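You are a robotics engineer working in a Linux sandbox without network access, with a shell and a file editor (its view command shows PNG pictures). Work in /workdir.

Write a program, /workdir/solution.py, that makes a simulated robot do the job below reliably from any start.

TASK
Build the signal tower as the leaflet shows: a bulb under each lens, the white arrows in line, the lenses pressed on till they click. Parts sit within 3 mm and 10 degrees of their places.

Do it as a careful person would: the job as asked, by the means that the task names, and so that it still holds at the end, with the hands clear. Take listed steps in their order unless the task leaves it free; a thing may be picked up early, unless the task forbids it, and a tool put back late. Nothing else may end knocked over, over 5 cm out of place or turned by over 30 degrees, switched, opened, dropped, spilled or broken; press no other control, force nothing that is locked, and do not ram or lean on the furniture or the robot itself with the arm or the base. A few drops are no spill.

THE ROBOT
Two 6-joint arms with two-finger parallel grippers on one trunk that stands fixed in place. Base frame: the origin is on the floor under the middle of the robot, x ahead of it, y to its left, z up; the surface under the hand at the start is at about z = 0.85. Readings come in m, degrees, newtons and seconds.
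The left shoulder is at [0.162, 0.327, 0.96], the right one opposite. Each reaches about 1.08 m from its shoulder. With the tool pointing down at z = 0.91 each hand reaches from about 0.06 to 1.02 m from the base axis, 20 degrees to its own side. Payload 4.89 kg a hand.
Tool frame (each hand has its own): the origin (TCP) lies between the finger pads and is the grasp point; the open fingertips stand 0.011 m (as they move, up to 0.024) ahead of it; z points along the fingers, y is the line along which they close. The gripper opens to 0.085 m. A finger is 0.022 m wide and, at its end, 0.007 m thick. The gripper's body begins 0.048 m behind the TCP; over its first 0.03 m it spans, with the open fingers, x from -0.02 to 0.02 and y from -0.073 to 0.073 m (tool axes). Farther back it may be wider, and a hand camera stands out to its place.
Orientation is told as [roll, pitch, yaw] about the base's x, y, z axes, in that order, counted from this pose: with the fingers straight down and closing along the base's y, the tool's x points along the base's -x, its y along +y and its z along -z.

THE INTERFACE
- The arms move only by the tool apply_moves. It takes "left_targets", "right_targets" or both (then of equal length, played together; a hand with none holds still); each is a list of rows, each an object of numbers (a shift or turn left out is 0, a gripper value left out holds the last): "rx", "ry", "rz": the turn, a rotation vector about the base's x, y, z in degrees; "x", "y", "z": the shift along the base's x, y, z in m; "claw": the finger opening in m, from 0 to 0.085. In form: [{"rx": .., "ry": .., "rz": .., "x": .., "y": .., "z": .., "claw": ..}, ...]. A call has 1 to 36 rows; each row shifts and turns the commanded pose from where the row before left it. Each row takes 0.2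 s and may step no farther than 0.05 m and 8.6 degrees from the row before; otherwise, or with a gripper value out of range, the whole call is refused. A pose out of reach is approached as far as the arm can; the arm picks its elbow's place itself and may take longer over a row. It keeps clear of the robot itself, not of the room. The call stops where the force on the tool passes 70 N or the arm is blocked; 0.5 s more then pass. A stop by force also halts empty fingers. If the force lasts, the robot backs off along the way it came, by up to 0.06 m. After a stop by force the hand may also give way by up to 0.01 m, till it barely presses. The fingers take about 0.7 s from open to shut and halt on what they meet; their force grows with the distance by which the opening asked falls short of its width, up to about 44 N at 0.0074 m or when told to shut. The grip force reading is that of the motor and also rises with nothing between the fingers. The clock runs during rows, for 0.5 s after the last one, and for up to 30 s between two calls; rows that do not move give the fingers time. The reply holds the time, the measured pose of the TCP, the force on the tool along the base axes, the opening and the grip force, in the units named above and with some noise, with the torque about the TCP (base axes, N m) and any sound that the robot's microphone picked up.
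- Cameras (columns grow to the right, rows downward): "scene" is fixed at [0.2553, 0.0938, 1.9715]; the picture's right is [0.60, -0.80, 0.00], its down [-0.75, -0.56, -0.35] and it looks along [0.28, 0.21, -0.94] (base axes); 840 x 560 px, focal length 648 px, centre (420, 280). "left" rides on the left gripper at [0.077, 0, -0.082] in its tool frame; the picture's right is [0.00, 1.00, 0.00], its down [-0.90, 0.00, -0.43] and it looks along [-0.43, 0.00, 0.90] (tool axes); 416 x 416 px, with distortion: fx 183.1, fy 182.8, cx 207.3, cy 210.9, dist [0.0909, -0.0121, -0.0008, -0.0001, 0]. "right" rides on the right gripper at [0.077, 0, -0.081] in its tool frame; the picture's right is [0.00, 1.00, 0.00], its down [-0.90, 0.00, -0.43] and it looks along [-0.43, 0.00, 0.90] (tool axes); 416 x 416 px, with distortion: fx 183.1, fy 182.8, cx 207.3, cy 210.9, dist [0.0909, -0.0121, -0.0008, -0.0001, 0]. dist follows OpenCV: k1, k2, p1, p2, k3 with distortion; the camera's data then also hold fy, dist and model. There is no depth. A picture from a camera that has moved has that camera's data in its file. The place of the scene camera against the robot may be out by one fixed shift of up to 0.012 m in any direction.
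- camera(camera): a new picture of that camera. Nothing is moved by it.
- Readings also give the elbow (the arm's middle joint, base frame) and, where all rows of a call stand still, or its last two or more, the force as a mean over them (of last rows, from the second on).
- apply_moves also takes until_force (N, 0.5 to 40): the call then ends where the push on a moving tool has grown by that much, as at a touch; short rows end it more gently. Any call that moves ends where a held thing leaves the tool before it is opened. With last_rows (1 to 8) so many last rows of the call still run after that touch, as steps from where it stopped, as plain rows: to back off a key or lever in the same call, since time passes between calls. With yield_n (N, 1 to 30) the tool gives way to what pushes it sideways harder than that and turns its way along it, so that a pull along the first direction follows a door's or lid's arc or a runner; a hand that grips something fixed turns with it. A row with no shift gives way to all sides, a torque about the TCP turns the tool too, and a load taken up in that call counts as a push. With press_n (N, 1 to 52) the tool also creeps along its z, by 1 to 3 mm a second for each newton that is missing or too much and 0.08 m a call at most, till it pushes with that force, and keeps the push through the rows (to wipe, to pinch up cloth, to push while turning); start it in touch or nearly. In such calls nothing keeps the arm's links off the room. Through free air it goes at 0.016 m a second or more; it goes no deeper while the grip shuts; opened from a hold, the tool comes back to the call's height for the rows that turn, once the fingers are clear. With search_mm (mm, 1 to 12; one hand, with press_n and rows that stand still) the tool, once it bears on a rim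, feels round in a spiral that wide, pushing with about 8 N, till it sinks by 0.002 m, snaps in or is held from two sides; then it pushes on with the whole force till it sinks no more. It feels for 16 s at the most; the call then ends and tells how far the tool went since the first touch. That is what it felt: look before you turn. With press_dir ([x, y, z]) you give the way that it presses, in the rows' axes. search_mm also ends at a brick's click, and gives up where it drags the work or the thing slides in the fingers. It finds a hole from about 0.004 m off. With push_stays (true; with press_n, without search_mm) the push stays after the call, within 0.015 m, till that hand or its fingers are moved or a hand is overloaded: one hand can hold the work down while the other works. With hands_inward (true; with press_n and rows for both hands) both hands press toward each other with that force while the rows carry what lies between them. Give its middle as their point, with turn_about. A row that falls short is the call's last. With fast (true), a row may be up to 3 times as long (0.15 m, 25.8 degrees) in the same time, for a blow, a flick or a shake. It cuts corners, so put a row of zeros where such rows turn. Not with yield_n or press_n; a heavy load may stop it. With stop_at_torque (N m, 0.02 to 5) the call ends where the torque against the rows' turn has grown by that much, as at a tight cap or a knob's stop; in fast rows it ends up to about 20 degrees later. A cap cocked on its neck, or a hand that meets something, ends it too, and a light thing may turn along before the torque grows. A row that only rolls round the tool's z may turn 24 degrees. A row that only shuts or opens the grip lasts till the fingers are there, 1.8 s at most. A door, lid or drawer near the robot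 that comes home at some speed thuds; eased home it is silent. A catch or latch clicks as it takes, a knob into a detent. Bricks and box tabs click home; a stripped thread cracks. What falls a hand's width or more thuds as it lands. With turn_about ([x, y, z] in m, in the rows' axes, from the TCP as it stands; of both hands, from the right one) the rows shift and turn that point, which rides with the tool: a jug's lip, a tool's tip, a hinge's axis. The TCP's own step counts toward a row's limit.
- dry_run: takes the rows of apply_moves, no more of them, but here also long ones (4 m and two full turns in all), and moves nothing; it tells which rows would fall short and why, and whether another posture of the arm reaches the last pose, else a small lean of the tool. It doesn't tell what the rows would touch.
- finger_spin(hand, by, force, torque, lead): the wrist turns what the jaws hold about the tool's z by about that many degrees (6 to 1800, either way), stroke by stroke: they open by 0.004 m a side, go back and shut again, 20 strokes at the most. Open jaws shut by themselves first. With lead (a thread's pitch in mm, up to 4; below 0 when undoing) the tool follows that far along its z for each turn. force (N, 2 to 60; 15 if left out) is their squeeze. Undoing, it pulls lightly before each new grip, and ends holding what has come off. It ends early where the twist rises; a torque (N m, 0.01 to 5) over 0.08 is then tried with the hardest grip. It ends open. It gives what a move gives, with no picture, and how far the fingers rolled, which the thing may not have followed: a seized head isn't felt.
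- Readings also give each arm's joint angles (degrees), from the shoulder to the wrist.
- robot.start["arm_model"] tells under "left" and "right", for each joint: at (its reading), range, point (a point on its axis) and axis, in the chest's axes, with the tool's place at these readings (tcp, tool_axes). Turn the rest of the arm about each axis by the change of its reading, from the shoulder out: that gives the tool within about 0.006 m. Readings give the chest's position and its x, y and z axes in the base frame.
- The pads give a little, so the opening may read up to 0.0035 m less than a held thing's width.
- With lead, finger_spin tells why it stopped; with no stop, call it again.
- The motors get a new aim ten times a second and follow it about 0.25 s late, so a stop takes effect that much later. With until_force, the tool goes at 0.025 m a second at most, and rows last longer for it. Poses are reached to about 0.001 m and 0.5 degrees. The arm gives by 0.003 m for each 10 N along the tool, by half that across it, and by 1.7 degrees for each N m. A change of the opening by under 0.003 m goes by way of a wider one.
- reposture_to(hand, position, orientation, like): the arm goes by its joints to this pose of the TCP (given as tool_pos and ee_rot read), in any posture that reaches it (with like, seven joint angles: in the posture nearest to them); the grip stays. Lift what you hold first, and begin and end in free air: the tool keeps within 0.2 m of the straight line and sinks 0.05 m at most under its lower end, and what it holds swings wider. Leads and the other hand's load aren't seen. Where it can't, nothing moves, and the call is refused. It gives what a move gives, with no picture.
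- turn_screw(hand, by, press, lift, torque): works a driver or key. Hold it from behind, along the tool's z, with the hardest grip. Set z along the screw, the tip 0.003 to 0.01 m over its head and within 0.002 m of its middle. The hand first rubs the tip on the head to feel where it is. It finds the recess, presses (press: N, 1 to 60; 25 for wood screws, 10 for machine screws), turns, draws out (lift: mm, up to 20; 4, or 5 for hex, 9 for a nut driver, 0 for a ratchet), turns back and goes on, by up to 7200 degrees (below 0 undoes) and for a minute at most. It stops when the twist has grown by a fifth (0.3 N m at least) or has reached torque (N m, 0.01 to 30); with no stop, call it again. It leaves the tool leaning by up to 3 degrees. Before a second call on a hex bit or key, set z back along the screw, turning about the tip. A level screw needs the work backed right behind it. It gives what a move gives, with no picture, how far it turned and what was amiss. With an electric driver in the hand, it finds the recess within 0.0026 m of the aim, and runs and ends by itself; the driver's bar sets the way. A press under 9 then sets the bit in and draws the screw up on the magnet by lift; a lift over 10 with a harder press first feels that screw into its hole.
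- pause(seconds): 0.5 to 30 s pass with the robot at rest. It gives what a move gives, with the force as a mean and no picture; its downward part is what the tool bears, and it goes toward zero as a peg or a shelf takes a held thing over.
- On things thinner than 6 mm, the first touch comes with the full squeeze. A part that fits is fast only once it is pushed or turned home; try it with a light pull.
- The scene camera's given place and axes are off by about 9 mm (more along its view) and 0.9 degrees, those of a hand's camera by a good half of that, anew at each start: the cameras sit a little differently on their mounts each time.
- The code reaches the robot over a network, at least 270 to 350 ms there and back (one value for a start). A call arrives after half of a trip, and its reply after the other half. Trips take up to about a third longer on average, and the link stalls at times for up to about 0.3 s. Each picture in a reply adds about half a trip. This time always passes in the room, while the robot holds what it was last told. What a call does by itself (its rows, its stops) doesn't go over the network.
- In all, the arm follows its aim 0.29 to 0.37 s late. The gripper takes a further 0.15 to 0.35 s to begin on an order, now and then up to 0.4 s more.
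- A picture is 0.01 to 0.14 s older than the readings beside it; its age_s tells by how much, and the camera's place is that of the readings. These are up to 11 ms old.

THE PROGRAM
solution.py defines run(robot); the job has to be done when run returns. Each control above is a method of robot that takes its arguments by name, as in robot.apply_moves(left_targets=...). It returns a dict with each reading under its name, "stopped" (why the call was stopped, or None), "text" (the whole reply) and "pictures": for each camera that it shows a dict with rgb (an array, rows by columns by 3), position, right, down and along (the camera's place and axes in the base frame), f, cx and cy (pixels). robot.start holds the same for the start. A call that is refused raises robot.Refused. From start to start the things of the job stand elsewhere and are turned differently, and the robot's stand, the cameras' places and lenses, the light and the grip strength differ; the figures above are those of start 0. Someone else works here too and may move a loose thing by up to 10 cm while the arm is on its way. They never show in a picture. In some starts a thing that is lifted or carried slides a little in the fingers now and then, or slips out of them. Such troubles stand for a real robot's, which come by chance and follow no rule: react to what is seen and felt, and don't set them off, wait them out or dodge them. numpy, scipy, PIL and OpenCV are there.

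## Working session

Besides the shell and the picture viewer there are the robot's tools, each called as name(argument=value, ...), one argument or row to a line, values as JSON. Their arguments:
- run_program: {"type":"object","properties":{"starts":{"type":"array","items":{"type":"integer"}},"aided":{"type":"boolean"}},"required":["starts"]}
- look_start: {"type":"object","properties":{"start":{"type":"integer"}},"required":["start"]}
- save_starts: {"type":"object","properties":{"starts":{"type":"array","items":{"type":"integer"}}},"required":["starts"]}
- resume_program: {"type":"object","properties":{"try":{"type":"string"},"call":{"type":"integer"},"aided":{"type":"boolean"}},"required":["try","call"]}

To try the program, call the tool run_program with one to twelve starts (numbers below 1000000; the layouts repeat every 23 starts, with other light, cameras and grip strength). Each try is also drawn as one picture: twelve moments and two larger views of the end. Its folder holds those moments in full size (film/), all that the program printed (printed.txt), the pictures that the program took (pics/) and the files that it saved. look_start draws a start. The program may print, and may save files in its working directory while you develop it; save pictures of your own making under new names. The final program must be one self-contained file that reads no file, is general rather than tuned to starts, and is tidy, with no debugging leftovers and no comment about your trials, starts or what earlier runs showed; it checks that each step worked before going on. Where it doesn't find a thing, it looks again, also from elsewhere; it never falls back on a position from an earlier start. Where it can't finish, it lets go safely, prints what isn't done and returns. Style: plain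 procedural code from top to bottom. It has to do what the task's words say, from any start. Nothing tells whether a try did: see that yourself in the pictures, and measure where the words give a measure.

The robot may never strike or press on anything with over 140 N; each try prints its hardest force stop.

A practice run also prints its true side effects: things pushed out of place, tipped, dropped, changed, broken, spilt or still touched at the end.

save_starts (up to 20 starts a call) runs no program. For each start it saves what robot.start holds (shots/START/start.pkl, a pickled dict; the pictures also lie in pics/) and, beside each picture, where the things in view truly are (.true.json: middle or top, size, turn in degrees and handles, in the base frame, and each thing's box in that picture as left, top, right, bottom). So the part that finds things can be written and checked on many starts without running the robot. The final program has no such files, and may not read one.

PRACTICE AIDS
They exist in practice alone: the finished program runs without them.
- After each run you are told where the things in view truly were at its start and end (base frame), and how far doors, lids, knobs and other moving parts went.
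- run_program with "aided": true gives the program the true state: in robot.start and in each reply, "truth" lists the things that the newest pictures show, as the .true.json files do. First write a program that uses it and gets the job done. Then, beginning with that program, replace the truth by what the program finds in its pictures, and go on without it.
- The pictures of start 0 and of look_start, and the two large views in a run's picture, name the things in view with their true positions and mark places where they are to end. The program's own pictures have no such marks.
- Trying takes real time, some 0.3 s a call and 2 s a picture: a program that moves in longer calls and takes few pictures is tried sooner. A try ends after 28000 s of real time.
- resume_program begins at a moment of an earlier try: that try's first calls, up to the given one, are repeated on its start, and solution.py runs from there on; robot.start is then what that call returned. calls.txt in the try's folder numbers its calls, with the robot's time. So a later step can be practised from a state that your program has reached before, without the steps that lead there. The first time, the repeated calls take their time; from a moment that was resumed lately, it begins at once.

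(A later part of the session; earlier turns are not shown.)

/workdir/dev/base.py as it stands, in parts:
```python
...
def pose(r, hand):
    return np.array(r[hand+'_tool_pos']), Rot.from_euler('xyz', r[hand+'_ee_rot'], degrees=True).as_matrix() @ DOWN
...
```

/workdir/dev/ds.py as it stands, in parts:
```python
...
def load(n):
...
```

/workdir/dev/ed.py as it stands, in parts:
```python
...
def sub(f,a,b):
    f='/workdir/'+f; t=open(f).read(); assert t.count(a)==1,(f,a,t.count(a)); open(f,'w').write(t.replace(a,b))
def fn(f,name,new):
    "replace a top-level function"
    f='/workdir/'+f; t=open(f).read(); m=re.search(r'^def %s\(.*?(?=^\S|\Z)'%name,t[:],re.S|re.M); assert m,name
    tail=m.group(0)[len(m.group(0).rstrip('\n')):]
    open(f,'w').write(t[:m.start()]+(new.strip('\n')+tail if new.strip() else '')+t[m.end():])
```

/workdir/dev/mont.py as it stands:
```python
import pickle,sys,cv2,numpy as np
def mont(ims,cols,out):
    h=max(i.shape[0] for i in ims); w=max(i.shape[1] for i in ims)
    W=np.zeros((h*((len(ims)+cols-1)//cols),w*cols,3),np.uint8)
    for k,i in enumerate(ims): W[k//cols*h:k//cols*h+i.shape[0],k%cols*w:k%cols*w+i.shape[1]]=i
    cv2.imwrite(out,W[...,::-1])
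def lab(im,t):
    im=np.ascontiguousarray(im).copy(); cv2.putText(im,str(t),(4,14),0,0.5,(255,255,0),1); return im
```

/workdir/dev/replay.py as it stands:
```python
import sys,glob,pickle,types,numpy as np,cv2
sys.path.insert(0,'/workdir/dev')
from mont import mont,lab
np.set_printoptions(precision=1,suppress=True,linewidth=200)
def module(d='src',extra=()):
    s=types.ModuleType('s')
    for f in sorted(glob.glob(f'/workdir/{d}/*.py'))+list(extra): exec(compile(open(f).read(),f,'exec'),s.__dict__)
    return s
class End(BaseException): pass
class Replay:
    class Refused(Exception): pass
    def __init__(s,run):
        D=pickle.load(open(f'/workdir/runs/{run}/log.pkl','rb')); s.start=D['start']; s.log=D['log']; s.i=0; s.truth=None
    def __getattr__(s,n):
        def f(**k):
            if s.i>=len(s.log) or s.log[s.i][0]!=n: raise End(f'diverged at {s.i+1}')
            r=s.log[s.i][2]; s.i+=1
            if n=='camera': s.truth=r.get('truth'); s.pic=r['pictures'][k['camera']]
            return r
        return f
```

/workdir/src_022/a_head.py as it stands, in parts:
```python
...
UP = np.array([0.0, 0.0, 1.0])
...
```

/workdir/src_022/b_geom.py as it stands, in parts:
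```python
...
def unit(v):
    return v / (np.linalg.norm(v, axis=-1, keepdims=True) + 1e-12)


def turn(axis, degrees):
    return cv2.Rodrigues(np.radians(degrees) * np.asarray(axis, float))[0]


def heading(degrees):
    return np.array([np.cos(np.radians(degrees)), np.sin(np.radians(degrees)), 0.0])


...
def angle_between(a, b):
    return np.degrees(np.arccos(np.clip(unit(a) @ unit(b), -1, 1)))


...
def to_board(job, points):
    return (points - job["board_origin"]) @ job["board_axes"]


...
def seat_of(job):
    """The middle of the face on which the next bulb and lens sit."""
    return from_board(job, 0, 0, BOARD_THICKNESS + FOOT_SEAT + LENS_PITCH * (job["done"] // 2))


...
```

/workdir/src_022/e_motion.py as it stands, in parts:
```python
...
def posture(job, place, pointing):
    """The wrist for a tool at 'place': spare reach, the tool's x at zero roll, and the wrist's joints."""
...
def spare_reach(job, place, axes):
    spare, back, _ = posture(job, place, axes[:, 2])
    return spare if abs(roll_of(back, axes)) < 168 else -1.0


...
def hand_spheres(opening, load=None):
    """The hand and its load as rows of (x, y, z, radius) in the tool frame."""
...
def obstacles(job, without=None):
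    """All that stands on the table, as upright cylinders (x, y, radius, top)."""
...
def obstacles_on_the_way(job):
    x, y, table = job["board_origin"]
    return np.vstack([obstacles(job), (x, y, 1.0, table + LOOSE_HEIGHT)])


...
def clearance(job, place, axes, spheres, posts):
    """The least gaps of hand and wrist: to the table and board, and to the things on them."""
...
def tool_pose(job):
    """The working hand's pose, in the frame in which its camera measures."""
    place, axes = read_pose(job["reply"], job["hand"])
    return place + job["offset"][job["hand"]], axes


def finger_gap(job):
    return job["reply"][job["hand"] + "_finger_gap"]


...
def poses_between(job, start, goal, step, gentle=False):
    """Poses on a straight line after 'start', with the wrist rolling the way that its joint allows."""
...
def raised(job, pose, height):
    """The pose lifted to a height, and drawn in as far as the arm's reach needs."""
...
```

```bash
cd /workdir && cat src/c_vision.py; cat dev/ins.py; cat dev/t22.py
```

```text
# ---------------------------------------------------------------- pictures

def ramp(value, zero, one):
    return np.clip((value - zero) / (one - zero), 0, 1)


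def make_view(job, camera, picture):
    """A picture scaled so that the table top is a neutral 1, with its camera's data."""
    rgb = picture["rgb"].astype(np.float32)
    colours = rgb[::4, ::4].reshape(-1, 3)
    colours = colours[colours.max(axis=1) < 253]
    ranked = colours[np.argsort(colours.min(axis=1))]
    white = ranked[int(0.62 * len(ranked)):int(0.88 * len(ranked))].mean(axis=0)
    view = {"camera": camera, "rgb": rgb / white, "given_place": np.array(picture["position"], float),
            "given_axes": frame_about(picture["along"], picture["right"]),
            "focal": np.array([picture["f"], picture.get("fy", picture["f"])]),
            "centre": np.array([picture["cx"], picture["cy"]]),
            "dist": np.array(picture.get("dist", np.zeros(5)), float),
            "mount": job["mount"][camera], "hidden": np.zeros(rgb.shape[:2], np.float32)}
    if camera in HANDS:
        view["tool"] = read_pose(job["reply"], camera)
        place, axes = job["camera"][camera]
        for low, high in hand_boxes(job["reply"][camera + "_finger_gap"]):
            corners = (np.array(list(itertools.product(*zip(low, high)))) - place) @ axes
            view = masked(view, view["given_place"] + corners @ view["given_axes"].T)
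        view["hidden"] = cv2.dilate(view["hidden"], np.ones((3, 3)))
        view["hidden"][int(0.88 * rgb.shape[0]):] = 1
    return view


def masked(view, points):
    """The view without what lies behind the hull of these points."""
    hull = cv2.convexHull(np.round(project(view, points)).astype(np.int32))
    return dict(view, hidden=cv2.fillConvexPoly(view["hidden"].copy(), hull, 1.0))


def take_view(job, camera):
    return make_view(job, camera, job["robot"].camera(camera=camera)["pictures"][camera])


def camera_pose(view, change=0.0):
    """Where the camera really is: as given, corrected for how it sits on its mount."""
    mount = view["mount"] + change
    return (view["given_place"] + view["given_axes"] @ mount[:3],
            view["given_axes"] @ cv2.Rodrigues(mount[3:])[0])


def project(view, points, change=0.0):
    place, axes = camera_pose(view, change)
    seen = (points - place) @ axes
    depth = np.maximum(seen[..., 2], 1e-3)
    x, y = seen[..., 0] / depth, seen[..., 1] / depth
    k1, k2, p1, p2, k3 = view["dist"]
    rr = np.minimum(x * x + y * y, 3.0)
    gain = 1 + rr * (k1 + rr * (k2 + rr * k3)) + np.clip(2 * p1 * y + 2 * p2 * x, -0.1, 0.1)
    return np.stack([x * gain + p2 * rr, y * gain + p1 * rr], axis=-1) * view["focal"] + view["centre"]


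def rays_through(view, pixels):
    flat = ((np.asarray(pixels, float) - view["centre"]) / view["focal"]).reshape(-1, 1, 2)
    flat = cv2.undistortPoints(flat, np.eye(3), view["dist"])[:, 0]
    return unit(np.c_[flat, np.ones(len(flat))]) @ camera_pose(view)[1].T


def sample(image, pixels, outside=0.0):
    """The image's values at any array of pixels."""
    flat = np.clip(pixels.reshape(-1, 2), -9, 9999).astype(np.float32)
    padded = np.pad(flat, ((0, 256 - len(flat) % 256), (0, 0))).reshape(-1, 256, 2)
    values = cv2.remap(image, padded, None, cv2.INTER_LINEAR, borderValue=(outside,) * 4)
    return values.reshape((-1,) + image.shape[2:])[:len(flat)].reshape(pixels.shape[:-1] + image.shape[2:])


def in_sight(view, pixels):
    return sample(view["hidden"], pixels, 1.0) < 0.01


def brightness(rgb):
    return rgb @ np.float32([0.3, 0.55, 0.15])


def tint(rgb, kind):
    """How much of the part's colour a pixel holds."""
    r, g, b = rgb[..., 0], rgb[..., 1], rgb[..., 2]
    if kind == "green":
        return g - (r + b) / 2
    return r - (g + b) / 2 if kind == "red" else (r + g) / 2 - b


# ---------------------------------------------------------------- fitting the outlines to pictures

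def eye_in_part(part, view):
    """The camera's place in the frame of the part's outline, in mm."""
    return 1000 * ((camera_pose(view)[0] - part["middle"]) @ part["axes"] + HEIGHT[part["kind"]] / 2 * UP)


def cast(kind, eye, rays):
    """The material that each ray meets first."""
    nearest, material = np.full(len(rays), np.inf), np.full(len(rays), NOTHING)
    rise = np.where(np.abs(rays[:, 2]) < 1e-9, 1e-9, rays[:, 2])
    a, b, c = rays[:, 0] ** 2 + rays[:, 1] ** 2 + 1e-12, rays[:, :2] @ eye[:2], eye[:2] @ eye[:2]
    for (r0, h0, _), (r1, h1, stuff) in zip(OUTLINE[kind], OUTLINE[kind][1:]):
        if h0 == h1:
            t = (h0 - eye[2]) / rise
            rr = (a * t + 2 * b) * t + c
            hit = (rr - r0 ** 2) * (rr - r1 ** 2) <= 0
        else:
            slope = (r1 - r0) / (h1 - h0)
            at_eye = r0 + slope * (eye[2] - h0)
            qa, qb, qc = a - (slope * rise) ** 2, b - at_eye * slope * rise, c - at_eye ** 2
            root = qb * qb - qa * qc
            t = (-qb - np.sign(h1 - h0) * np.sqrt(np.maximum(root, 0))) / qa
            h = eye[2] + t * rise
            hit = (root > 0) & ((h - h0) * (h - h1) <= 0)
        hit &= (t > 0) & (t < nearest)
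        nearest[hit], material[hit] = t[hit], stuff
    return material


def visible_edges(part, view):
    """Points where two materials meet in the view: place and crossing direction (part frame), materials."""
    kind, eye = part["kind"], eye_in_part(part, view)
    points, tangents = [], []
    for (r0, h0, _), (r1, h1, _) in zip(OUTLINE[kind], OUTLINE[kind][1:]):
        around = np.linspace(0, 2 * np.pi, int(14 * np.sqrt(r0)), endpoint=False)
        heights = np.full(len(around), float(h0))
        if r0 == r1 and h1 > h0 and np.hypot(*eye[:2]) > r0:
            levels = np.arange(h0 + 1, h1, 0.45 * np.sqrt(r0))
            limbs = np.arctan2(eye[1], eye[0]) + np.arccos(r0 / np.hypot(*eye[:2])) * np.array([-1, 1])
            around, heights = np.r_[around, np.repeat(limbs, len(levels))], np.r_[heights, levels, levels]
        points.append(np.c_[r0 * np.cos(around), r0 * np.sin(around), heights])
        tangents.append(np.where((heights == h0)[:, None], np.c_[-np.sin(around), np.cos(around), 0 * around], UP))
    points = np.vstack(points)
    rays = unit(points - eye)
    across = unit(np.cross(rays, np.vstack(tangents)))
    probes = np.vstack([rays + pixels / view["focal"][0] * across for pixels in (-1.5, -0.02, 0.02, 1.5)])
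    wide_before, before, after, wide_after = cast(kind, eye, probes).reshape(4, -1)
    keep = (before != after) & (wide_before == before) & (wide_after == after) & (np.maximum(before, after) < SHADED)
    return points[keep] / 1000 - HEIGHT[kind] / 2 * UP, across[keep], before[keep], after[keep]


def measure_edges(part, view, reach, held=False):
    """Looks for each expected edge within 'reach' pixels: points, normals, offsets found, weights."""
    points, across, before, after = visible_edges(part, view)
    pixels = project(view, part["middle"] + points @ part["axes"].T)
    keep = in_sight(view, pixels) | (held & (before != NOTHING) & (after != NOTHING))
    points, across, before, after, pixels = (a[keep] for a in (points, across, before, after, pixels))
    places, across = part["middle"] + points @ part["axes"].T, across @ part["axes"].T
    along = project(view, places + 1e-3 * np.cross(across, places - camera_pose(view)[0])) - pixels
    normals = unit(along[:, ::-1] * [1, -1])
    normals *= np.sign(np.sum(normals * (project(view, places + 1e-4 * across) - pixels), axis=1))[:, None]

    shifts = np.arange(-reach - 1, reach + 1.01, 0.5)
    strips = sample(view["rgb"], pixels[:, None] + shifts[:, None] * normals[:, None])
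    change = strips[:, 2:] - strips[:, :-2]
    lighter = ((before == BLACK) * 1.0 - (after == BLACK))[:, None]
    more_colour = ((after == COLOUR) * 1.0 - (before == COLOUR))[:, None]
    response = lighter * brightness(change) + more_colour * tint(change, part["kind"])
    response = np.where((lighter == 0) & (more_colour == 0), np.abs(brightness(change)), response)
    shifts = shifts[2:-2]
    left, middle, right = response[:, :-2], response[:, 1:-1], response[:, 2:]
    peaks = np.where((middle >= left) & (middle > right), np.maximum(middle, 0), 0)
    best = np.arange(len(peaks)), np.argmax(np.sqrt(peaks) * np.exp(-0.5 * (shifts / reach) ** 2), axis=1)
    bend = np.minimum(left[best] - 2 * middle[best] + right[best], -1e-6)
    offsets = shifts[best[1]] + np.clip(0.25 * (left[best] - right[best]) / bend, -0.25, 0.25)
    return points, normals, offsets, ramp(peaks[best], 0.015, 0.09)


def moved(part, change):
    """The part shifted by change[:3] and turned about its middle by change[3:6]."""
    return dict(part, middle=part["middle"] + change[:3], axes=cv2.Rodrigues(change[3:6])[0] @ part["axes"])


def fit_edges(part, views, freedom=None, reaches=(5, 3, 2, 1.5), held=False):
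    """Moves the part till its edges lie on the pictures' edges. Gives it and the share of edges matched.

    The columns of 'freedom' are the changes allowed, each at its likely size: a shift, a turn, and
    a change of the camera's mount, which is written back.
    """
    if freedom is None:
        freedom = freedoms(0.01 * np.eye(3), 0.3 * part["axes"].T[:2])
    total, matched = np.zeros(freedom.shape[1]), 0.0
    for reach in reaches:
        slopes, offsets, weights = [], [], []
        for view in views:
            points, normals, found, weight = measure_edges(part, view, reach, held)
            along_normal = []
            for change in [np.zeros(12), *(0.01 * freedom.T)]:
                other = moved(part, change)
                pixels = project(view, other["middle"] + points @ other["axes"].T, change[6:])
                along_normal.append(np.sum(pixels * normals, axis=1))
            slopes.append((np.array(along_normal[1:]) - along_normal[0]).T / 0.01)
            offsets.append(found)
            weights.append(weight)
        slopes, offsets, weights = np.vstack(slopes), np.concatenate(offsets), np.concatenate(weights)
        if len(offsets) < 8:
            return part, 0.0
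        step = np.zeros_like(total)
        for spread in reach * np.array([1, 0.6, 0.4, 0.3, 0.3]):
            weighted = slopes.T * (weights / (1 + ((offsets - slopes @ step) / spread) ** 2) ** 2) * 4
            step = np.linalg.solve(weighted @ slopes + np.eye(len(step)), weighted @ offsets - total)
        total += step
        part = moved(part, freedom @ step)
        views[0]["mount"] += (freedom @ step)[6:]
        matched = np.mean(weights * (np.abs(offsets - slopes @ step) < 0.7))
    return part, matched


def freedoms(shifts=(), turns=(), mount=False):
    columns = [np.r_[shift, np.zeros(9)] for shift in shifts]
    columns += [np.r_[np.zeros(3), axis, np.zeros(6)] for axis in turns]
    if mount:
        columns += list(np.diag([0] * 6 + [0.004] * 3 + [0.008] * 3)[6:])
    return np.array(columns).T


import sys,re,glob
for f in sorted(sum((glob.glob(f'/workdir/runs/{a}_start*/trace.txt') for a in sys.argv[1:]),[])):
    o=f.split('/')[-2]+':'; on=False
    for l in open(f):
        if not l.startswith(' '): on=l.startswith('insert'); o+=' |' if on else ''
        if 'pop' in l: o+=' POP'
        if 'click_home' in l and 'False' in l: o+=' NOCLICK'
        if re.match(r'finish_step.*False',l): o+=' BADSTEP'
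        if re.match(r'pick_up.*False',l): o+=' nopick'
        if l.startswith(('recover','put_away','press_again')): o+=' '+l.split()[0]
        m=re.search(r"until_force': (4.5|6|9)\}",l)
        if m: o+=' F'+m.group(1)
        if not on: continue
        m=re.search(r'lower (\w).*-> (\S+)',l)
        if m: o+=' %s%.1f'%(m.group(1),float(m.group(2))*1000)
        m=re.search(r'pos\[(.*?), (.*?), (.*?)\]',l)
        if m:
            p=[float(x)*1000 for x in m.groups()]
            if 'press_n' in l: o+='(%.1f,%.1f,%.1f)'%tuple(a-b for a,b in zip(p,q)) if abs(p[2]-q[2])>.6 or float(o.split()[-1][1:].replace('!','').replace('OP','9'))>3 else ''
            else: q=p; o+='!' if o.split()[-1][0]!='b' else ''
    print(o)
from replay import *
import re
s=module(); rows=[]
G=r'grip\((\S+) (\S+) (\S+) lean(\S+) spin(\S+)'
for f in sorted(glob.glob('../runs/0*/trace.txt')):
    if f.split('/')[2]<'015': continue
    off=np.zeros(3); on=False
    for l in open(f):
        m=re.search(r'calibrate.*True \[.*?\]\[.*?\](\[.*?\])',l)
        if m: off=np.array(eval(m.group(1)))
        if l.startswith('pick_up'): g0=np.array(list(map(float,re.search(G,l).groups()))); kind=l.split()[1][:4]
        if on and not l.startswith(' '):
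            on=False
            if ok and pos is not None and g1 is not None:
                GA=s.turn((0,1,0),g1[3])@np.diag([1.,-1,-1])@s.turn(s.UP,g1[4]); A=s.turn(s.UP,az)@GA.T
                true=(tw-(pos+off))@A   # bulb middle in tool frame implied by seat
                rows.append((f.split('/')[2],g0[:3]-true,g1[:3]-true,g0[3],n))
        if l.startswith('insert') and kind=='bulb': on=True; ok='True' in l; g1=None; pos=None; tw=None; n=0
        if on:
            if 'measure_load' in l:
                n+=1
                if g1 is None: g1=np.array(list(map(float,re.search(G,l).groups())))
            m=re.search(r'lower bulb\((\S+) (\S+) (\S+) t0 a(-?\d+)',l)
            if m and tw is None: tw=np.array(list(map(float,m.groups()[:3]))); az=float(m.group(4))
            m=re.search(r'force|press_n',l) and re.search(r'pos(\[.*?\])',l)
            if m: pos=np.array(eval(m.group(1)))*1000
P=np.array([r[1] for r in rows]); M=np.array([r[2] for r in rows]); np.set_printoptions(precision=2)
ok=np.abs(P[:,2])<4; print(len(P),ok.sum())
print('prior',P[ok].mean(0),P[ok].std(0)); print('meas',M[ok].mean(0),M[ok].std(0))
D=(M-P)[ok]; print('delta',D.mean(0),D.std(0))
X=np.c_[D,np.ones(len(D))]; K=np.linalg.lstsq(X,-P[ok],rcond=None)[0]; print(K.T,(P[ok]+X@K).std(0))
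for r in rows:
    if r[4]>1 or abs(r[1][2])>2.5 or abs(r[2][2])>2.5: print(*r)
```

```bash
cd /workdir && python3 dev/ins.py 015 016 017 018 022 | sed 's/ | [gor][0-9.-]*!\?/ /g' | cut -c1-230
```

```text
015_start1: | b0.2  | b3.4(0.0,0.0,-5.4) ecover  | b5.6(-0.2,-0.2,-6.3) 
015_start10: | b1.3(-0.1,0.1,-2.6)  | b-0.9  | b-1.3 
015_start11: | b4.2(0.3,0.3,-6.7)  | b5.6(0.4,0.2,-6.1)  | b6.1(0.1,0.0,-5.3) 
015_start14: | b-0.4  | b-0.6  | b6.1 POP(-0.4,0.4,-1.3) b7.2(-0.2,0.4,-1.3) b-1.2 press_again 
015_start16: nopick | b2.9(0.0,-0.2,-2.4)  | b4.7(0.3,0.4,-5.9)
015_start17: | b-0.3  | b5.3(0.1,-0.2,-5.9)  | b5.6(0.0,0.6,-0.8) b5.9(0.1,0.8,-0.8) b-0.7 
015_start19: nopick | b4.1(-0.2,0.1,-4.8)  | b5.9(0.1,0.1,-5.3)  | b4.7(-0.2,0.1,-5.8) recover 
015_start2: | b5.1(0.5,0.3,-5.6)  | b1.1(-0.3,-0.3,-1.3)  | b5.7(-1.0,0.0,-5.5) 
015_start20: | b-0.7  | b4.5(-0.4,0.1,-6.3)  | b4.5(0.2,0.3,-5.9) 
015_start5: | b5.6(-0.5,0.1,-0.8) b5.7(0.6,0.9,-7.0)  | b7.1(0.0,-0.4,-0.7) b6.2(0.3,0.0,-5.8)  | b4.9(-0.2,-0.9,-5.8) 
015_start8: | b5.5(-0.2,0.1,-6.1)  | b4.7(0.0,0.1,-5.9)  | b-0.6 
015_start9: | b5.7(0.2,0.5,-6.5)  | b4.9(0.2,0.2,-6.1)  | b-0.4  F4.5
016_start12: | b6.3(-0.4,-1.2,-6.9)  | b7.6(0.5,-0.1,-6.3)  | b5.7(-0.2,-0.6,-6.3) 
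016_start13: | b4.5(0.1,0.1,-5.3)  | b7.2(0.1,-1.3,-5.2)  | b-0.1 
016_start15: | b-0.4(0.5,0.2,-1.5)  | b0.8(0.5,0.0,-1.2)  o5.2 | b4.2(-0.1,-0.1,-5.6) 
016_start16: | b-0.6  | b-0.9  nopick nopick nopick nopick nopick nopick nopick nopick nopick nopick nopick nopick nopick nopick nopick nopick nopick nopick nopick nopick nopick nopick nopick nopick nopick
016_start18: | b4.2(-1.4,-0.1,-3.3)  | b4.6(-0.2,0.3,-6.1)  | b4.9(0.0,0.2,-6.1) 
016_start21: | b-1.1  | b-1.3  | b4.3(0.5,-0.5,-6.1) 
016_start22: | b-1.2  g4.0 | b5.0(-0.2,-0.3,-6.1) 
016_start26: | b5.1(-0.2,0.0,-5.6)  nopick | b-1.2  | b5.1(0.4,-0.2,-6.0) 
016_start37: | b-1.5  | b4.6(-0.1,0.1,-5.5) |! recover  | b-1.1 
016_start4: | b-0.8  | b4.6(0.3,-0.2,-3.7)  | b6.6(0.4,-0.4,-6.1) 
016_start6: | b4.2(0.3,0.1,-5.7)  | b-1.7  | b4.6(0.4,0.3,-6.1) 
016_start7: | b-0.7  | b5.5(-0.1,0.0,-6.0)  | b0.0 
017_start16: | b5.4(-0.4,0.0,-6.3)  | b4.3(-0.6,0.0,-5.9)  F4.5 | b-1.0 
017_start22: | b-0.3  | b-1.8  | b4.1(0.2,0.1,-5.4)  POP press_again F4.5 F6 F9
017_start31: | b-2.2  | b3.2(-0.8,-0.7,-4.5)  | b3.5(-0.3,0.0,-3.7) 
017_start32: | b6.0(0.5,-0.9,-7.0)  | b6.7(-0.2,-0.7,-0.9) b6.1(0.0,0.9,-1.2) b6.9(-0.1,-0.3,-0.1) b7.4(0.5,-0.3,-0.1) b6.5(-0.8,-0.8,-1.1) b-0.8  | POP! b-1.2(-0.2,0.0,-1.4) press_again F4.5 F6 F9 nopick 
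017_start34: | b5.2(-0.6,-0.5,-6.3) ecover  | b5.1(-0.7,0.4,-3.6)  | b2.2 POP(-0.2,-0.1,-2.7) press_again F4.5 
017_start39: | b3.1(-0.2,0.0,-4.8)  g4.4 | b3.8(-0.1,-0.2,-5.8)  | b3.9(0.2,0.7,-4.8) 
017_start40: | b5.5(-0.5,-0.2,-6.0)  | b6.5(-0.4,0.0,-6.3)  | b-0.5 
017_start42: | b-0.9  | b6.2(-0.2,-0.3,-6.2)  | b-0.2  F4.5
017_start43: | b6.0(0.1,0.0,-0.1) b6.1(-0.4,0.4,-0.1) b5.5(-0.9,1.1,-7.1)  | b5.2(1.1,-0.1,-6.0)  | b6.5(-0.1,-0.4,-6.1) POP! press_again 
017_start45: | b5.5(-0.1,0.3,-6.2)  | b4.5(0.0,0.6,-6.3)  o14.8! o15.1! o15.1! o20.4! o20.5! o15.3! o20.5! put_away
017_start60: | b4.7(-0.1,-0.1,-6.0)  | b5.7(-0.5,-0.3,-6.0)  | b6.0(-0.2,1.2,-1.2) b4.8(-0.1,-0.1,-6.2) |! recover
017_start62: | b-0.8  | b6.2(-0.4,0.2,-6.2)  | b0.0 
018_start100: | b4.6(0.1,0.3,-6.1)  | b3.9(-0.4,-1.0,-6.9)  | b4.6(0.8,0.7,-6.0) 
018_start101: | b-0.4  | b7.5(-0.3,-1.3,-6.9)  | b7.1 POP(-1.3,0.7,-7.4) press_again 
018_start102: | b5.2(-1.0,-0.7,-6.5)  | b5.0(-0.7,0.5,-6.1)  | b-1.1 recover 
018_start103: nopick | b-1.4  | b0.3(-0.2,0.4,-0.9)  | b-1.6 
018_start104: | b3.7(-1.1,0.1,-6.8)  | b-0.5  | b5.6(0.2,-0.1,-5.9) 
018_start105: | b1.0(0.2,-0.2,-2.3)  | b4.2(0.0,0.0,-6.1) |! recover |! recover  | b-1.2 
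018_start106: | b5.8(-0.2,0.1,-4.3)  | b-0.7  F4.5 | b5.3(0.1,0.1,-5.9)  r4.6
018_start107: | b6.4(0.0,-0.4,-6.2)  | b-0.3  | b5.6(-0.2,-0.6,-6.3) 
018_start108: | b0.2  | b5.2(-0.6,1.3,-7.4)  | b-0.7 
018_start109: | b-0.5  | b-0.6  | b-0.7 
018_start110: | b4.3(0.9,-0.1,-6.3)  | b1.0(0.8,0.6,-4.4)  | b5.9(-0.7,-0.7,-6.1) 
018_start45: | b-0.4  | b4.1(0.5,0.4,-6.2)  | b5.1(0.0,0.0,-6.0) |! recover 
022_start111: | b-1.1  | b5.1(0.1,-0.1,0.0) b4.3(-0.1,0.0,-0.1) b3.9(-0.2,-0.4,0.0) b3.3(0.0,0.0,0.0) BADSTEP | b4.5(-0.2,0.2,-6.1) recover
022_start112: | b5.5(-0.4,0.8,-7.1)  nopick | b5.1(0.1,-0.1,-5.5)  | b-0.8  POP! press_again
022_start113: | b-0.7  | b6.8(0.4,-1.1,-7.1)  | b5.4(0.0,-0.1,-5.4) 
022_start114: | b5.2(0.0,0.0,-6.2)  | b4.9(0.2,-0.2,-6.4)  | b-1.8 
022_start115: | b-0.3  | b5.5(0.2,0.1,-6.2)  | b4.5(0.1,0.0,-6.0) 
022_start116: | b3.4(0.0,-0.7,-5.9)  | b4.1(1.1,1.9,-8.1)  | b3.6(0.4,-0.2,-6.2) 
022_start117: | b-1.1  | b-1.3  | b4.7(0.1,0.1,-5.9) 
022_start118: | b4.7(0.2,0.8,-6.3)  | b4.6(0.4,0.3,-6.1)  | b4.2(0.1,-0.1,-5.6) 
022_start119: | b-0.4  | b7.1(0.5,-0.9,-6.6)  | b-0.9 
022_start120: | b2.1(0.2,0.1,-4.1) |! recover  | b-0.5  | b4.6(0.2,0.2,-5.9) |! recover nopick recover recover recover 
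022_start121: | b-0.8  | b-0.6  | b-0.2 
022_start122: | b3.6(0.0,-0.2,-6.3)  | b5.4(-0.1,-0.3,-6.0)  | b5.0(-0.1,0.1,-6.0) 
```

```bash
cd /workdir && cat dev/drops.py; cd dev; OMP_NUM_THREADS=1 timeout 500 python3 drops.py 2>&1 | cut -c1-250 | tail -60; rm snap/plan_022_start111.pkl
```

```text
import re,glob,numpy as np
for f in sorted(glob.glob('/workdir/runs/0[1-9]*/trace.txt')):
    if f.split('/')[3]<'015': continue
    L=open(f).read().split('\n'); o=None
    for i,l in enumerate(L):
        m=re.search(r'calibrate.*True \[(.*?)\]',l)
        if m: o=np.array(list(map(float,m.group(1).split(','))))/1000
        if 'left the tool' in l and o is not None:
            a=np.radians(0 if o[1]>.3 else -45); R=np.array([[np.cos(a),-np.sin(a),0],[np.sin(a),np.cos(a),0],[0,0,1]])
            p=np.array(eval(re.search(r'pos(\[.*?\])',l).group(1)))
            e=[x for x in L[i:] if x.startswith('plan_move')]
            q=re.search(r'plan_move (\w+)\((\S+) (\S+) (\S+) (\S+)',e[0]).groups() if e else None
            print(f.split('/')[3],re.search(r'in row \d+',l).group(0),L[i-1].split()[0],np.round((p-o)@R,3),'->',q and (q[0],np.round((np.array(list(map(float,q[1:4])))/1000-o)@R,3),q[4]),re.search(r'heard=.*',l).group(0))
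015_start1 in row 8 pick_up [-0.134 -0.103  0.105] -> ('orange', array([-0.169, -0.125,  0.024]), 't0') heard=None
015_start19 in row 13 travel [-0.141 -0.159  0.127] -> ('red', array([-0.293, -0.2  ,  0.02 ]), 't179') heard=None
016_start37 in row 7 travel [-0.016  0.147  0.218] -> ('orange', array([0.135, 0.155, 0.024]), 't89') heard=None
017_start34 in row 8 pick_up [-0.131 -0.117  0.105] -> ('green', array([-0.132, -0.115,  0.024]), 't0') heard=None
017_start45 in row 11 lower [-0.129 -0.082  0.071] -> None heard=None
017_start60 in row 9 travel [ 0.04  -0.063  0.231] -> ('red', array([ 0.247, -0.101,  0.024]), 't89') heard=thud
018_start105 in row 11 travel [-0.067  0.179  0.152] -> ('orange', array([-0.14 ,  0.328,  0.024]), 't180') heard=None
018_start105 in row 8 travel [-0.081  0.131  0.166] -> ('orange', array([-0.267,  0.279,  0.025]), 't89') heard=None
018_start45 in row 11 travel [-0.028 -0.069  0.239] -> ('red', array([-0.023, -0.132,  0.033]), 't0') heard=thud
020_start60 in row 21 set_down [-0.134 -0.161  0.105] -> ('red', array([-0.308, -0.198,  0.026]), 't90') heard=None
020_start60 in row 8 pick_up [-0.299 -0.208  0.1  ] -> None heard=thud, thud
022_start111 in row 10 travel [0.07  0.099 0.307] -> None heard=thud
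022_start120 in row 9 travel [ 0.021 -0.116  0.152] -> ('green', array([ 0.008, -0.237,  0.035]), 't0') heard=None
022_start120 in row 8 travel [-0.08  -0.026  0.188] -> ('red', array([-0.287,  0.247,  0.025]), 't90') heard=None
022_start120 in row 7 pick_up [-0.009 -0.146  0.101] -> ('red', array([-0.013, -0.144,  0.033]), 't180') heard=None
022_start120 in row 9 pick_up [-0.006 -0.137  0.122] -> ('red', array([-0.01 , -0.143,  0.033]), 't180') heard=None
022_start120 in row 8 travel [ 0.004 -0.142  0.121] -> ('red', array([ 0.006, -0.138,  0.033]), 't180') heard=None
```

```bash
cd /workdir/dev && cat > x7.py <<'E'
from replay import *
import copy
s=module(sys.argv[1]); rt=s.route
def hook(job,goal):
    if job['load']:
        data.append(copy.deepcopy(({k:x for k,x in job.items() if k not in('robot','views')},goal)))
    r=rt(job,goal)
    if job['load'] and r and np.linalg.norm(r[0][0]-goal[0])>.02: print(run,job['load']['kind'],' '.join(str(np.round(s.to_board(job,c[0])*1000).astype(int))+'%d'%s.angle_between(c[1][:,2],-s.UP) for c in r),flush=True)
    return r
s.route=hook
for run in sys.argv[2:]:
    data=[]
    try: s.run(Replay(run))
    except End as e: print(run,e)
    for j,g in data: j['reply']={k:v for k,v in j['reply'].items() if k!='pictures'}
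    pickle.dump(data,open(f'snap/route_{run}.pkl','wb'))
E
export OMP_NUM_THREADS=1; (python3 x7.py src_022 022_start{111,112,113,114,115,116} > /tmp/r1.txt &  python3 x7.py src_022 022_start{117,118,119,121,122} > /tmp/r2.txt; wait); cat /tmp/r1.txt /tmp/r2.txt | grep -v bulb | sed 's/022_start//; s/  */ /g'
```

```text
111 green [ 16 -303 105]0 [ 0 0 180]0 [ 0 0 144]0
111 orange [100 159 105]30 [ 66 92 330]30 [ -27 -178 104]30
The orange slipped from the fingers.
112 green [ 109 -229 109]0 [ 109 -229 120]0 [ 0 0 180]0 [ 0 0 144]0
112 orange [-115 24 107]0 [-115 24 120]0 [ 0 0 270]0 [ 0 0 184]0
112 red [ 6 -290 105]0 [ 0 0 300]0 [ 0 0 224]0
The tower is built.
113 green [ 103 -185 105]0 [ 0 0 210]0 [ 0 0 144]0
113 orange [ 6 182 104]0 [ 6 182 120]0 [ 0 0 240]0 [ 0 0 184]0
113 red [ -56 -248 106]0 [ 0 0 300]0 [ 0 0 224]0
The tower is built.
114 green [-131 -104 111]18 [ 0 0 210]0 [ 0 0 144]0
114 orange [-111 175 104]0 [ 0 0 240]0 [ 0 0 184]0
114 red [ -81 -205 104]0 [-15 -3 300]0 [ 0 0 224]0
The tower is built.
115 green [-11 -96 105]0 [-11 -96 120]0 [ 0 0 210]0 [ 0 0 144]0
115 orange [-74 282 105]0 [ 0 0 240]0 [ 0 0 184]0
115 red [ 105 -190 105]0 [ 0 0 300]0 [ 0 0 224]0
The tower is built.
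116 green [-123 29 105]0 [ 0 0 210]0 [ 0 0 144]0
116 orange [-135 -102 107]0 [-135 -102 120]0 [ 0 0 240]0 [ 0 0 184]0
116 red [103 34 112]9 [ 88 2 240]9 [ 30 -143 120]22 [ 30 -143 104]22
116 red [ 30 -141 109]0 [ 0 0 330]0 [ 0 0 224]0
The tower is built.
117 green [ -4 -250 105]0 [ 0 0 210]0 [ 0 0 144]0
117 orange [ 36 -98 105]0 [ 0 0 300]0 [ 0 0 184]0
117 red [-121 -116 104]0 [-121 -116 120]0 [ 0 0 300]0 [ 0 0 224]0
The tower is built.
118 green [ 99 73 111]9 [ 99 73 210]9 [-129 -240 105]7
118 green [-131 -239 103]0 [-131 -239 120]0 [ 0 0 180]0 [ 0 0 144]0
118 orange [ -48 -133 105]0 [ 0 0 270]0 [ 0 0 184]0
118 red [-148 137 105]0 [ 0 0 300]0 [ 0 0 224]0
The tower is built.
119 green [ -47 -246 105]0 [ -47 -246 120]0 [ 0 0 180]0 [ 0 0 144]0
119 orange [ 41 -121 105]0 [ 0 0 270]0 [ 0 0 184]0
119 red [ 45 -293 108]0 [ 0 0 300]0 [ 0 0 224]0
The tower is built.
121 green [-133 2 112]21 [ 0 0 210]0 [ 0 0 144]0
121 orange [124 179 112]16 [ 0 0 240]0 [ 0 0 184]0
121 red [-109 71 108]0 [ 0 0 330]0 [ 0 0 224]0
The tower is built.
122 green [ 109 -259 108]15 [ 0 0 180]0 [ 0 0 144]0
122 orange [-99 250 110]19 [ 0 0 240]0 [ 0 0 184]0
122 red [ -18 -295 104]0 [ 0 0 300]0 [ 0 0 224]0
The tower is built.
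```

```bash
cd /workdir/dev && python3 - <<'E'
from ed import *
fn('src/e_motion.py','route','''
def exposure(job, corners):
    """Grows with how long a way takes and with how high it runs."""
    total = 0.0
    for (p0, a0), (p1, a1) in zip(corners, corners[1:]):
        length = max(np.linalg.norm(p1 - p0), 0.004 * angle_between(a0[:, 0], a1[:, 0]))
        total += length * (0.005 + np.mean(to_board(job, np.array([p0, p1]))[:, 2] ** 2))
    return total


def route(job, goal):
    """Corners of a clear way to the goal pose, short and low; a winding one if there is no simple one."""
    start = tool_pose(job)
    spheres, posts = hand_spheres(finger_gap(job), job["load"]), obstacles_on_the_way(job)
    if min(clearance(job, *goal, spheres, obstacles(job))) < 0:
        return None
    ends = [(pose[0], min(clearance(job, *pose, spheres, posts)) - 0.002) for pose in (start, goal)]
    least_spare = min(0.0, posture(job, start[0], start[1][:, 2])[0]) - 0.002

    def is_clear(pose):
        need = min([0.022] + [gap + 0.2 * max(0, np.linalg.norm(pose[0] - end) - 0.1)
                              + 0.2 * np.linalg.norm((pose[0] - end)[:2]) for end, gap in ends])
        return (posture(job, pose[0], pose[1][:, 2])[0] > least_spare
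                and min(clearance(job, *pose, spheres, posts)) > need)

    def passable(corners):
        return all(is_clear(pose) for a, b in zip(corners, corners[1:]) for pose in poses_between(job, a, b, 0.012))

    def risen(way):
        tops = [raised(job, way[-1], height) for height in np.arange(0.09, 0.41, 0.03) + job["board_origin"][2]
                if height > way[-1][0][2] + 0.005]
        return [way] + [way + [top] for top in tops if passable([way[-1], top])]

    ways = [risen([start]), risen([goal])]
    if job["load"] and np.linalg.norm((goal[0] - start[0])[:2]) > 0.1:
        lifted = ways[0][:2][-1]
        for radius, degrees in itertools.product((0.085, 0.14), range(0, 360, 45)):
            beside_tower = np.r_[seat_of(job)[:2], lifted[-1][0][2]] + radius * heading(degrees), goal[1]
            if spare_reach(job, *beside_tower) > 0 and passable([lifted[-1], beside_tower]):
                ways[0] += risen(lifted + [beside_tower])
    for out, back in sorted(itertools.product(*ways), key=lambda pair: exposure(job, pair[0] + pair[1][::-1])):
        if passable([out[-1], back[-1]]):
            return out + back[::-1]
    for attempt in range(600):
        own, other = ways[attempt % 2], ways[1 - attempt % 2]
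        way = own[job["dice"].integers(len(own))]
        corner = (way[-1][0] + job["dice"].normal(0.025 * UP, 0.025),
                  turn(job["dice"].normal(0, [1, 1, 2]), 7) @ way[-1][1])
        if corner[1][2, 2] < -0.55 and spare_reach(job, *corner) > 0 and passable([way[-1], corner]):
            own.append(way + [corner])
            rest = other[job["dice"].integers(len(other))]
            if passable([corner, rest[-1]]):
                return rest + own[-1][::-1] if attempt % 2 else own[-1] + rest[::-1]
    return None
''')
E
cat > t24.py <<'E'
from replay import *
import time
s=module('src'); o=module('src_022')
for f in sorted(glob.glob('snap/route_*.pkl')):
    for job,goal in pickle.load(open(f,'rb')):
        if np.linalg.norm(s.tool_pose(job)[0]-goal[0])<.02: continue
        r0=o.route(job,goal)
        t=time.process_time(); r=s.route(job,goal); t=time.process_time()-t
        if job['load']['kind']!='bulb' or t>2: print(f[-7:-4],job['load']['kind'],'%.1fs'%t,'%.1f>%.1f'%(s.exposure(job,r0)*1000,s.exposure(job,r)*1000),' '.join(str(np.round(s.to_board(job,c[0])*1000).astype(int))+'%d'%s.angle_between(c[1][:,2],-s.UP) for c in r),flush=True)
E
OMP_NUM_THREADS=1 python3 t24.py | sed 's/  */ /g'
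```

```text
111 green 1.1s 18.8>18.8 [ 16 -303 105]0 [ 0 0 180]0 [ 0 0 144]0
111 orange 0.7s 40.0>30.0 [100 159 105]30 [ 91 141 210]30 [ -27 -178 240]30 [ -27 -178 104]30
112 green 1.3s 18.7>18.1 [ 109 -229 109]0 [ 109 -229 120]0 [-61 -59 120]0 [-61 -59 180]0 [ 0 0 180]0 [ 0 0 144]0
112 orange 1.3s 14.5>12.3 [-115 24 107]0 [-115 24 180]0 [ 0 0 240]0 [ 0 0 184]0
112 red 1.0s 30.2>24.7 [ 6 -290 105]0 [ 6 -290 120]0 [-140 1 120]0 [-140 1 210]0 [ 0 0 270]0 [ 0 0 224]0
113 green 1.0s 13.7>13.0 [ 103 -185 105]0 [ 103 -185 120]0 [-60 -60 120]0 [-60 -60 180]0 [ 0 0 180]0 [ 0 0 144]0
113 orange 1.0s 13.0>13.0 [ 6 182 104]0 [ 6 182 120]0 [ 0 0 240]0 [ 0 0 184]0
113 red 0.9s 29.8>24.5 [ -56 -248 106]0 [ -56 -248 120]0 [-140 1 120]0 [-140 1 210]0 [ 0 0 270]0 [ 0 0 224]0
114 green 1.1s 17.1>14.7 [-131 -104 111]18 [-131 -104 120]18 [-61 -60 120]0 [-61 -60 180]0 [ 0 0 180]0 [ 0 0 144]0
114 orange 1.0s 12.6>12.5 [-111 175 104]0 [-111 175 120]0 [-60 61 120]0 [-60 61 180]0 [ 0 0 240]0 [ 0 0 184]0
114 red 0.9s 27.2>23.6 [ -81 -205 104]0 [ -81 -205 120]0 [-98 100 120]0 [-98 100 210]0 [ 0 0 270]0 [ 0 0 224]0
115 green 0.2s 15.9>15.9 [-11 -96 105]0 [-11 -96 120]0 [ 0 0 210]0 [ 0 0 144]0
115 orange 1.2s 15.5>14.3 [-74 282 105]0 [-74 282 120]0 [-60 60 120]0 [-60 60 180]0 [ 0 0 240]0 [ 0 0 184]0
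115 red 0.8s 24.3>22.6 [ 105 -190 105]0 [ 105 -190 120]0 [-99 -99 120]0 [-99 -99 210]0 [ 0 0 270]0 [ 0 0 224]0
116 green 1.2s 7.8>6.3 [-123 29 105]0 [-123 29 150]0 [ 0 0 180]0 [ 0 0 144]0
116 orange 1.2s 14.5>14.5 [-135 -102 107]0 [-135 -102 120]0 [ 0 0 240]0 [ 0 0 184]0
116 red 0.4s 23.3>23.3 [103 34 112]9 [ 88 2 240]9 [ 30 -143 120]22 [ 30 -143 104]22
116 red 1.0s 50.1>28.2 [ 30 -141 109]0 [ 30 -141 120]0 [-140 1 120]0 [-140 1 210]0 [ 0 0 270]0 [ 0 0 224]0
117 green 1.3s 24.8>19.5 [ -4 -250 105]0 [ -4 -250 120]0 [-85 1 120]0 [-85 1 180]0 [ 0 0 180]0 [ 0 0 144]0
117 orange 0.6s 25.7>17.6 [ 36 -98 105]0 [ 36 -98 120]0 [ -2 -140 120]0 [ -2 -140 150]0 [ 0 0 240]0 [ 0 0 184]0
117 red 1.1s 24.3>22.3 [-121 -116 104]0 [-121 -116 120]0 [-98 100 120]0 [-98 100 210]0 [ 0 0 270]0 [ 0 0 224]0
118 green 1.0s 26.3>20.8 [ 99 73 111]9 [ 99 73 120]9 [-98 100 120]7 [-129 -240 120]7 [-129 -240 105]7
118 green 1.3s 9.4>9.4 [-131 -239 103]0 [-131 -239 120]0 [ 0 0 180]0 [ 0 0 144]0
118 orange 0.7s 29.3>21.4 [ -48 -133 105]0 [ -48 -133 120]0 [-140 1 120]0 [-140 1 150]0 [ 0 0 240]0 [ 0 0 184]0
118 red 0.9s 23.1>22.2 [-148 137 105]0 [-148 137 120]0 [-98 100 120]0 [-98 100 210]0 [ 0 0 270]0 [ 0 0 224]0
119 green 1.0s 8.7>8.7 [ -47 -246 105]0 [ -47 -246 120]0 [ 0 0 180]0 [ 0 0 144]0
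119 orange 0.6s 33.6>21.8 [ 41 -121 105]0 [ 41 -121 120]0 [-61 -60 120]0 [-61 -60 180]0 [ 0 0 240]0 [ 0 0 184]0
119 red 0.8s 25.4>20.9 [ 45 -293 108]0 [ 45 -293 150]0 [ 0 0 270]0 [ 0 0 224]0
121 green 1.3s 15.7>13.9 [-133 2 112]21 [-133 2 120]21 [-85 1 120]0 [-85 1 180]0 [ 0 0 180]0 [ 0 0 144]0
121 orange 1.0s 19.8>18.1 [124 179 112]16 [124 179 120]16 [ 61 59 120]0 [ 61 59 180]0 [ 0 0 240]0 [ 0 0 184]0
121 red 0.8s 25.8>15.5 [-109 71 108]0 [-109 71 210]0 [ 0 0 270]0 [ 0 0 224]0
122 green 0.9s 10.5>10.5 [ 109 -259 108]15 [ 0 0 180]0 [ 0 0 144]0
122 orange 1.3s 14.7>13.7 [-99 250 110]19 [-99 250 120]19 [-59 61 120]0 [-59 61 180]0 [ 0 0 240]0 [ 0 0 184]0
122 red 0.9s 44.8>29.8 [ -18 -295 104]0 [ -18 -295 120]0 [-140 2 120]0 [-140 2 210]0 [ 0 0 270]0 [ 0 0 224]0
```

```bash
cd /workdir/dev && python3 - <<'E'
from ed import *
sub('src/e_motion.py','''    if job["load"] and np.linalg.norm((goal[0] - start[0])[:2]) > 0.1:
        lifted = ways[0][:2][-1]
        for radius, degrees in itertools.product((0.085, 0.14), range(0, 360, 45)):
            beside_tower = np.r_[seat_of(job)[:2], lifted[-1][0][2]] + radius * heading(degrees), goal[1]
            if spare_reach(job, *beside_tower) > 0 and passable([lifted[-1], beside_tower]):
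                ways[0] += risen(lifted + [beside_tower])
''','''    lifted, level = ways[0][:2][-1], (goal[0] - start[0]) * [1, 1, 0]
    for short_of_goal in (0.08, 0.11, 0.14) if job["load"] else ():
        corner = lifted[-1][0] + max(0, np.linalg.norm(level) - short_of_goal) * unit(level), goal[1]
        if spare_reach(job, *corner) > 0 and passable([lifted[-1], corner]):
            ways[0] += risen(lifted + [corner])
''')
E
OMP_NUM_THREADS=1 python3 t24.py | sed 's/  */ /g'
```

```text
111 green 0.4s 18.8>18.8 [ 16 -303 105]0 [ 0 0 180]0 [ 0 0 144]0
111 orange 0.5s 40.0>30.0 [100 159 105]30 [ 91 141 210]30 [ -27 -178 240]30 [ -27 -178 104]30
112 green 0.6s 18.7>17.9 [ 109 -229 109]0 [ 109 -229 120]0 [ 34 -72 120]0 [ 34 -72 180]0 [ 0 0 180]0 [ 0 0 144]0
112 orange 0.4s 14.5>12.3 [-115 24 107]0 [-115 24 180]0 [ 0 0 240]0 [ 0 0 184]0
112 red 0.3s 30.2>24.7 [ 6 -290 105]0 [ 6 -290 120]0 [ 3 -140 120]0 [ 3 -140 210]0 [ 0 0 270]0 [ 0 0 224]0
113 green 0.5s 13.7>12.8 [ 103 -185 105]0 [ 103 -185 120]0 [ 39 -70 120]0 [ 39 -70 180]0 [ 0 0 180]0 [ 0 0 144]0
113 orange 0.4s 13.0>13.0 [ 6 182 104]0 [ 6 182 120]0 [ 0 0 240]0 [ 0 0 184]0
113 red 0.3s 29.8>24.5 [ -56 -248 106]0 [ -56 -248 120]0 [ -31 -137 120]0 [ -31 -137 210]0 [ 0 0 270]0 [ 0 0 224]0
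114 green 0.5s 17.1>14.5 [-131 -104 111]18 [-131 -104 120]18 [-63 -50 120]0 [-63 -50 180]0 [ 0 0 180]0 [ 0 0 144]0
114 orange 0.4s 12.6>12.6 [-111 175 104]0 [ 0 0 240]0 [ 0 0 184]0
114 red 0.3s 27.2>23.6 [ -81 -205 104]0 [ -81 -205 120]0 [ -52 -130 120]0 [ -52 -130 210]0 [ 0 0 270]0 [ 0 0 224]0
115 green 0.5s 15.9>13.6 [-11 -96 105]0 [-11 -96 120]0 [ -9 -79 120]0 [ -9 -79 180]0 [ 0 0 180]0 [ 0 0 144]0
115 orange 0.6s 15.5>14.2 [-74 282 105]0 [-74 282 120]0 [-36 135 120]0 [-36 135 150]0 [ 0 0 240]0 [ 0 0 184]0
115 red 0.3s 24.3>24.3 [ 105 -190 105]0 [ 0 0 300]0 [ 0 0 224]0
116 green 0.5s 7.8>6.3 [-123 29 105]0 [-123 29 150]0 [ 0 0 180]0 [ 0 0 144]0
116 orange 0.6s 14.5>14.5 [-135 -102 107]0 [-135 -102 120]0 [ 0 0 240]0 [ 0 0 184]0
116 red 0.3s 23.3>23.3 [103 34 112]9 [ 88 2 240]9 [ 30 -143 120]22 [ 30 -143 104]22
116 red 0.4s 50.1>28.2 [ 30 -141 109]0 [ 30 -141 120]0 [ 29 -137 120]0 [ 29 -137 210]0 [ 0 0 270]0 [ 0 0 224]0
117 green 0.5s 24.8>20.0 [ -4 -250 105]0 [ -4 -250 120]0 [ -2 -140 120]0 [ -2 -140 150]0 [ 0 0 180]0 [ 0 0 144]0
117 orange 0.6s 25.7>17.1 [ 36 -98 105]0 [ 36 -98 120]0 [ 36 -98 120]0 [ 36 -98 180]0 [ 0 0 240]0 [ 0 0 184]0
117 red 0.6s 24.3>22.3 [-121 -116 104]0 [-121 -116 120]0 [-101 -97 120]0 [-101 -97 210]0 [ 0 0 270]0 [ 0 0 224]0
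118 green 0.3s 26.3>25.8 [ 99 73 111]9 [ 99 73 180]9 [-129 -240 150]7 [-129 -240 105]7
118 green 0.6s 9.4>9.4 [-131 -239 103]0 [-131 -239 120]0 [ -67 -123 120]0 [ -67 -123 150]0 [ 0 0 180]0 [ 0 0 144]0
118 orange 0.4s 29.3>21.1 [ -48 -133 105]0 [ -48 -133 120]0 [ -37 -104 120]0 [ -37 -104 180]0 [ 0 0 240]0 [ 0 0 184]0
118 red 0.6s 23.1>22.2 [-148 137 105]0 [-148 137 120]0 [-103 95 120]0 [-103 95 210]0 [ 0 0 270]0 [ 0 0 224]0
119 green 0.5s 8.7>8.7 [ -47 -246 105]0 [ -47 -246 120]0 [ 0 0 180]0 [ 0 0 144]0
119 orange 0.4s 33.6>22.6 [ 41 -121 105]0 [ 41 -121 120]0 [ 41 -121 120]0 [ 41 -121 150]0 [ 0 0 240]0 [ 0 0 184]0
119 red 0.4s 25.4>20.9 [ 45 -293 108]0 [ 45 -293 150]0 [ 0 0 270]0 [ 0 0 224]0
121 green 0.5s 15.7>13.7 [-133 2 112]21 [-133 2 120]21 [-80 1 120]0 [-80 1 180]0 [ 0 0 180]0 [ 0 0 144]0
121 orange 0.4s 19.8>19.2 [124 179 112]16 [124 179 120]16 [ 62 91 120]0 [ 62 91 180]0 [ 0 0 240]0 [ 0 0 184]0
121 red 0.4s 25.8>15.5 [-109 71 108]0 [-109 71 210]0 [ 0 0 270]0 [ 0 0 224]0
122 green 0.4s 10.5>10.5 [ 109 -259 108]15 [ 0 0 180]0 [ 0 0 144]0
122 orange 0.4s 14.7>13.7 [-99 250 110]19 [-99 250 120]19 [-51 130 120]0 [-51 130 150]0 [ 0 0 240]0 [ 0 0 184]0
122 red 0.3s 44.8>29.8 [ -18 -295 104]0 [ -18 -295 120]0 [ -8 -140 120]0 [ -8 -140 210]0 [ 0 0 270]0 [ 0 0 224]0
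```

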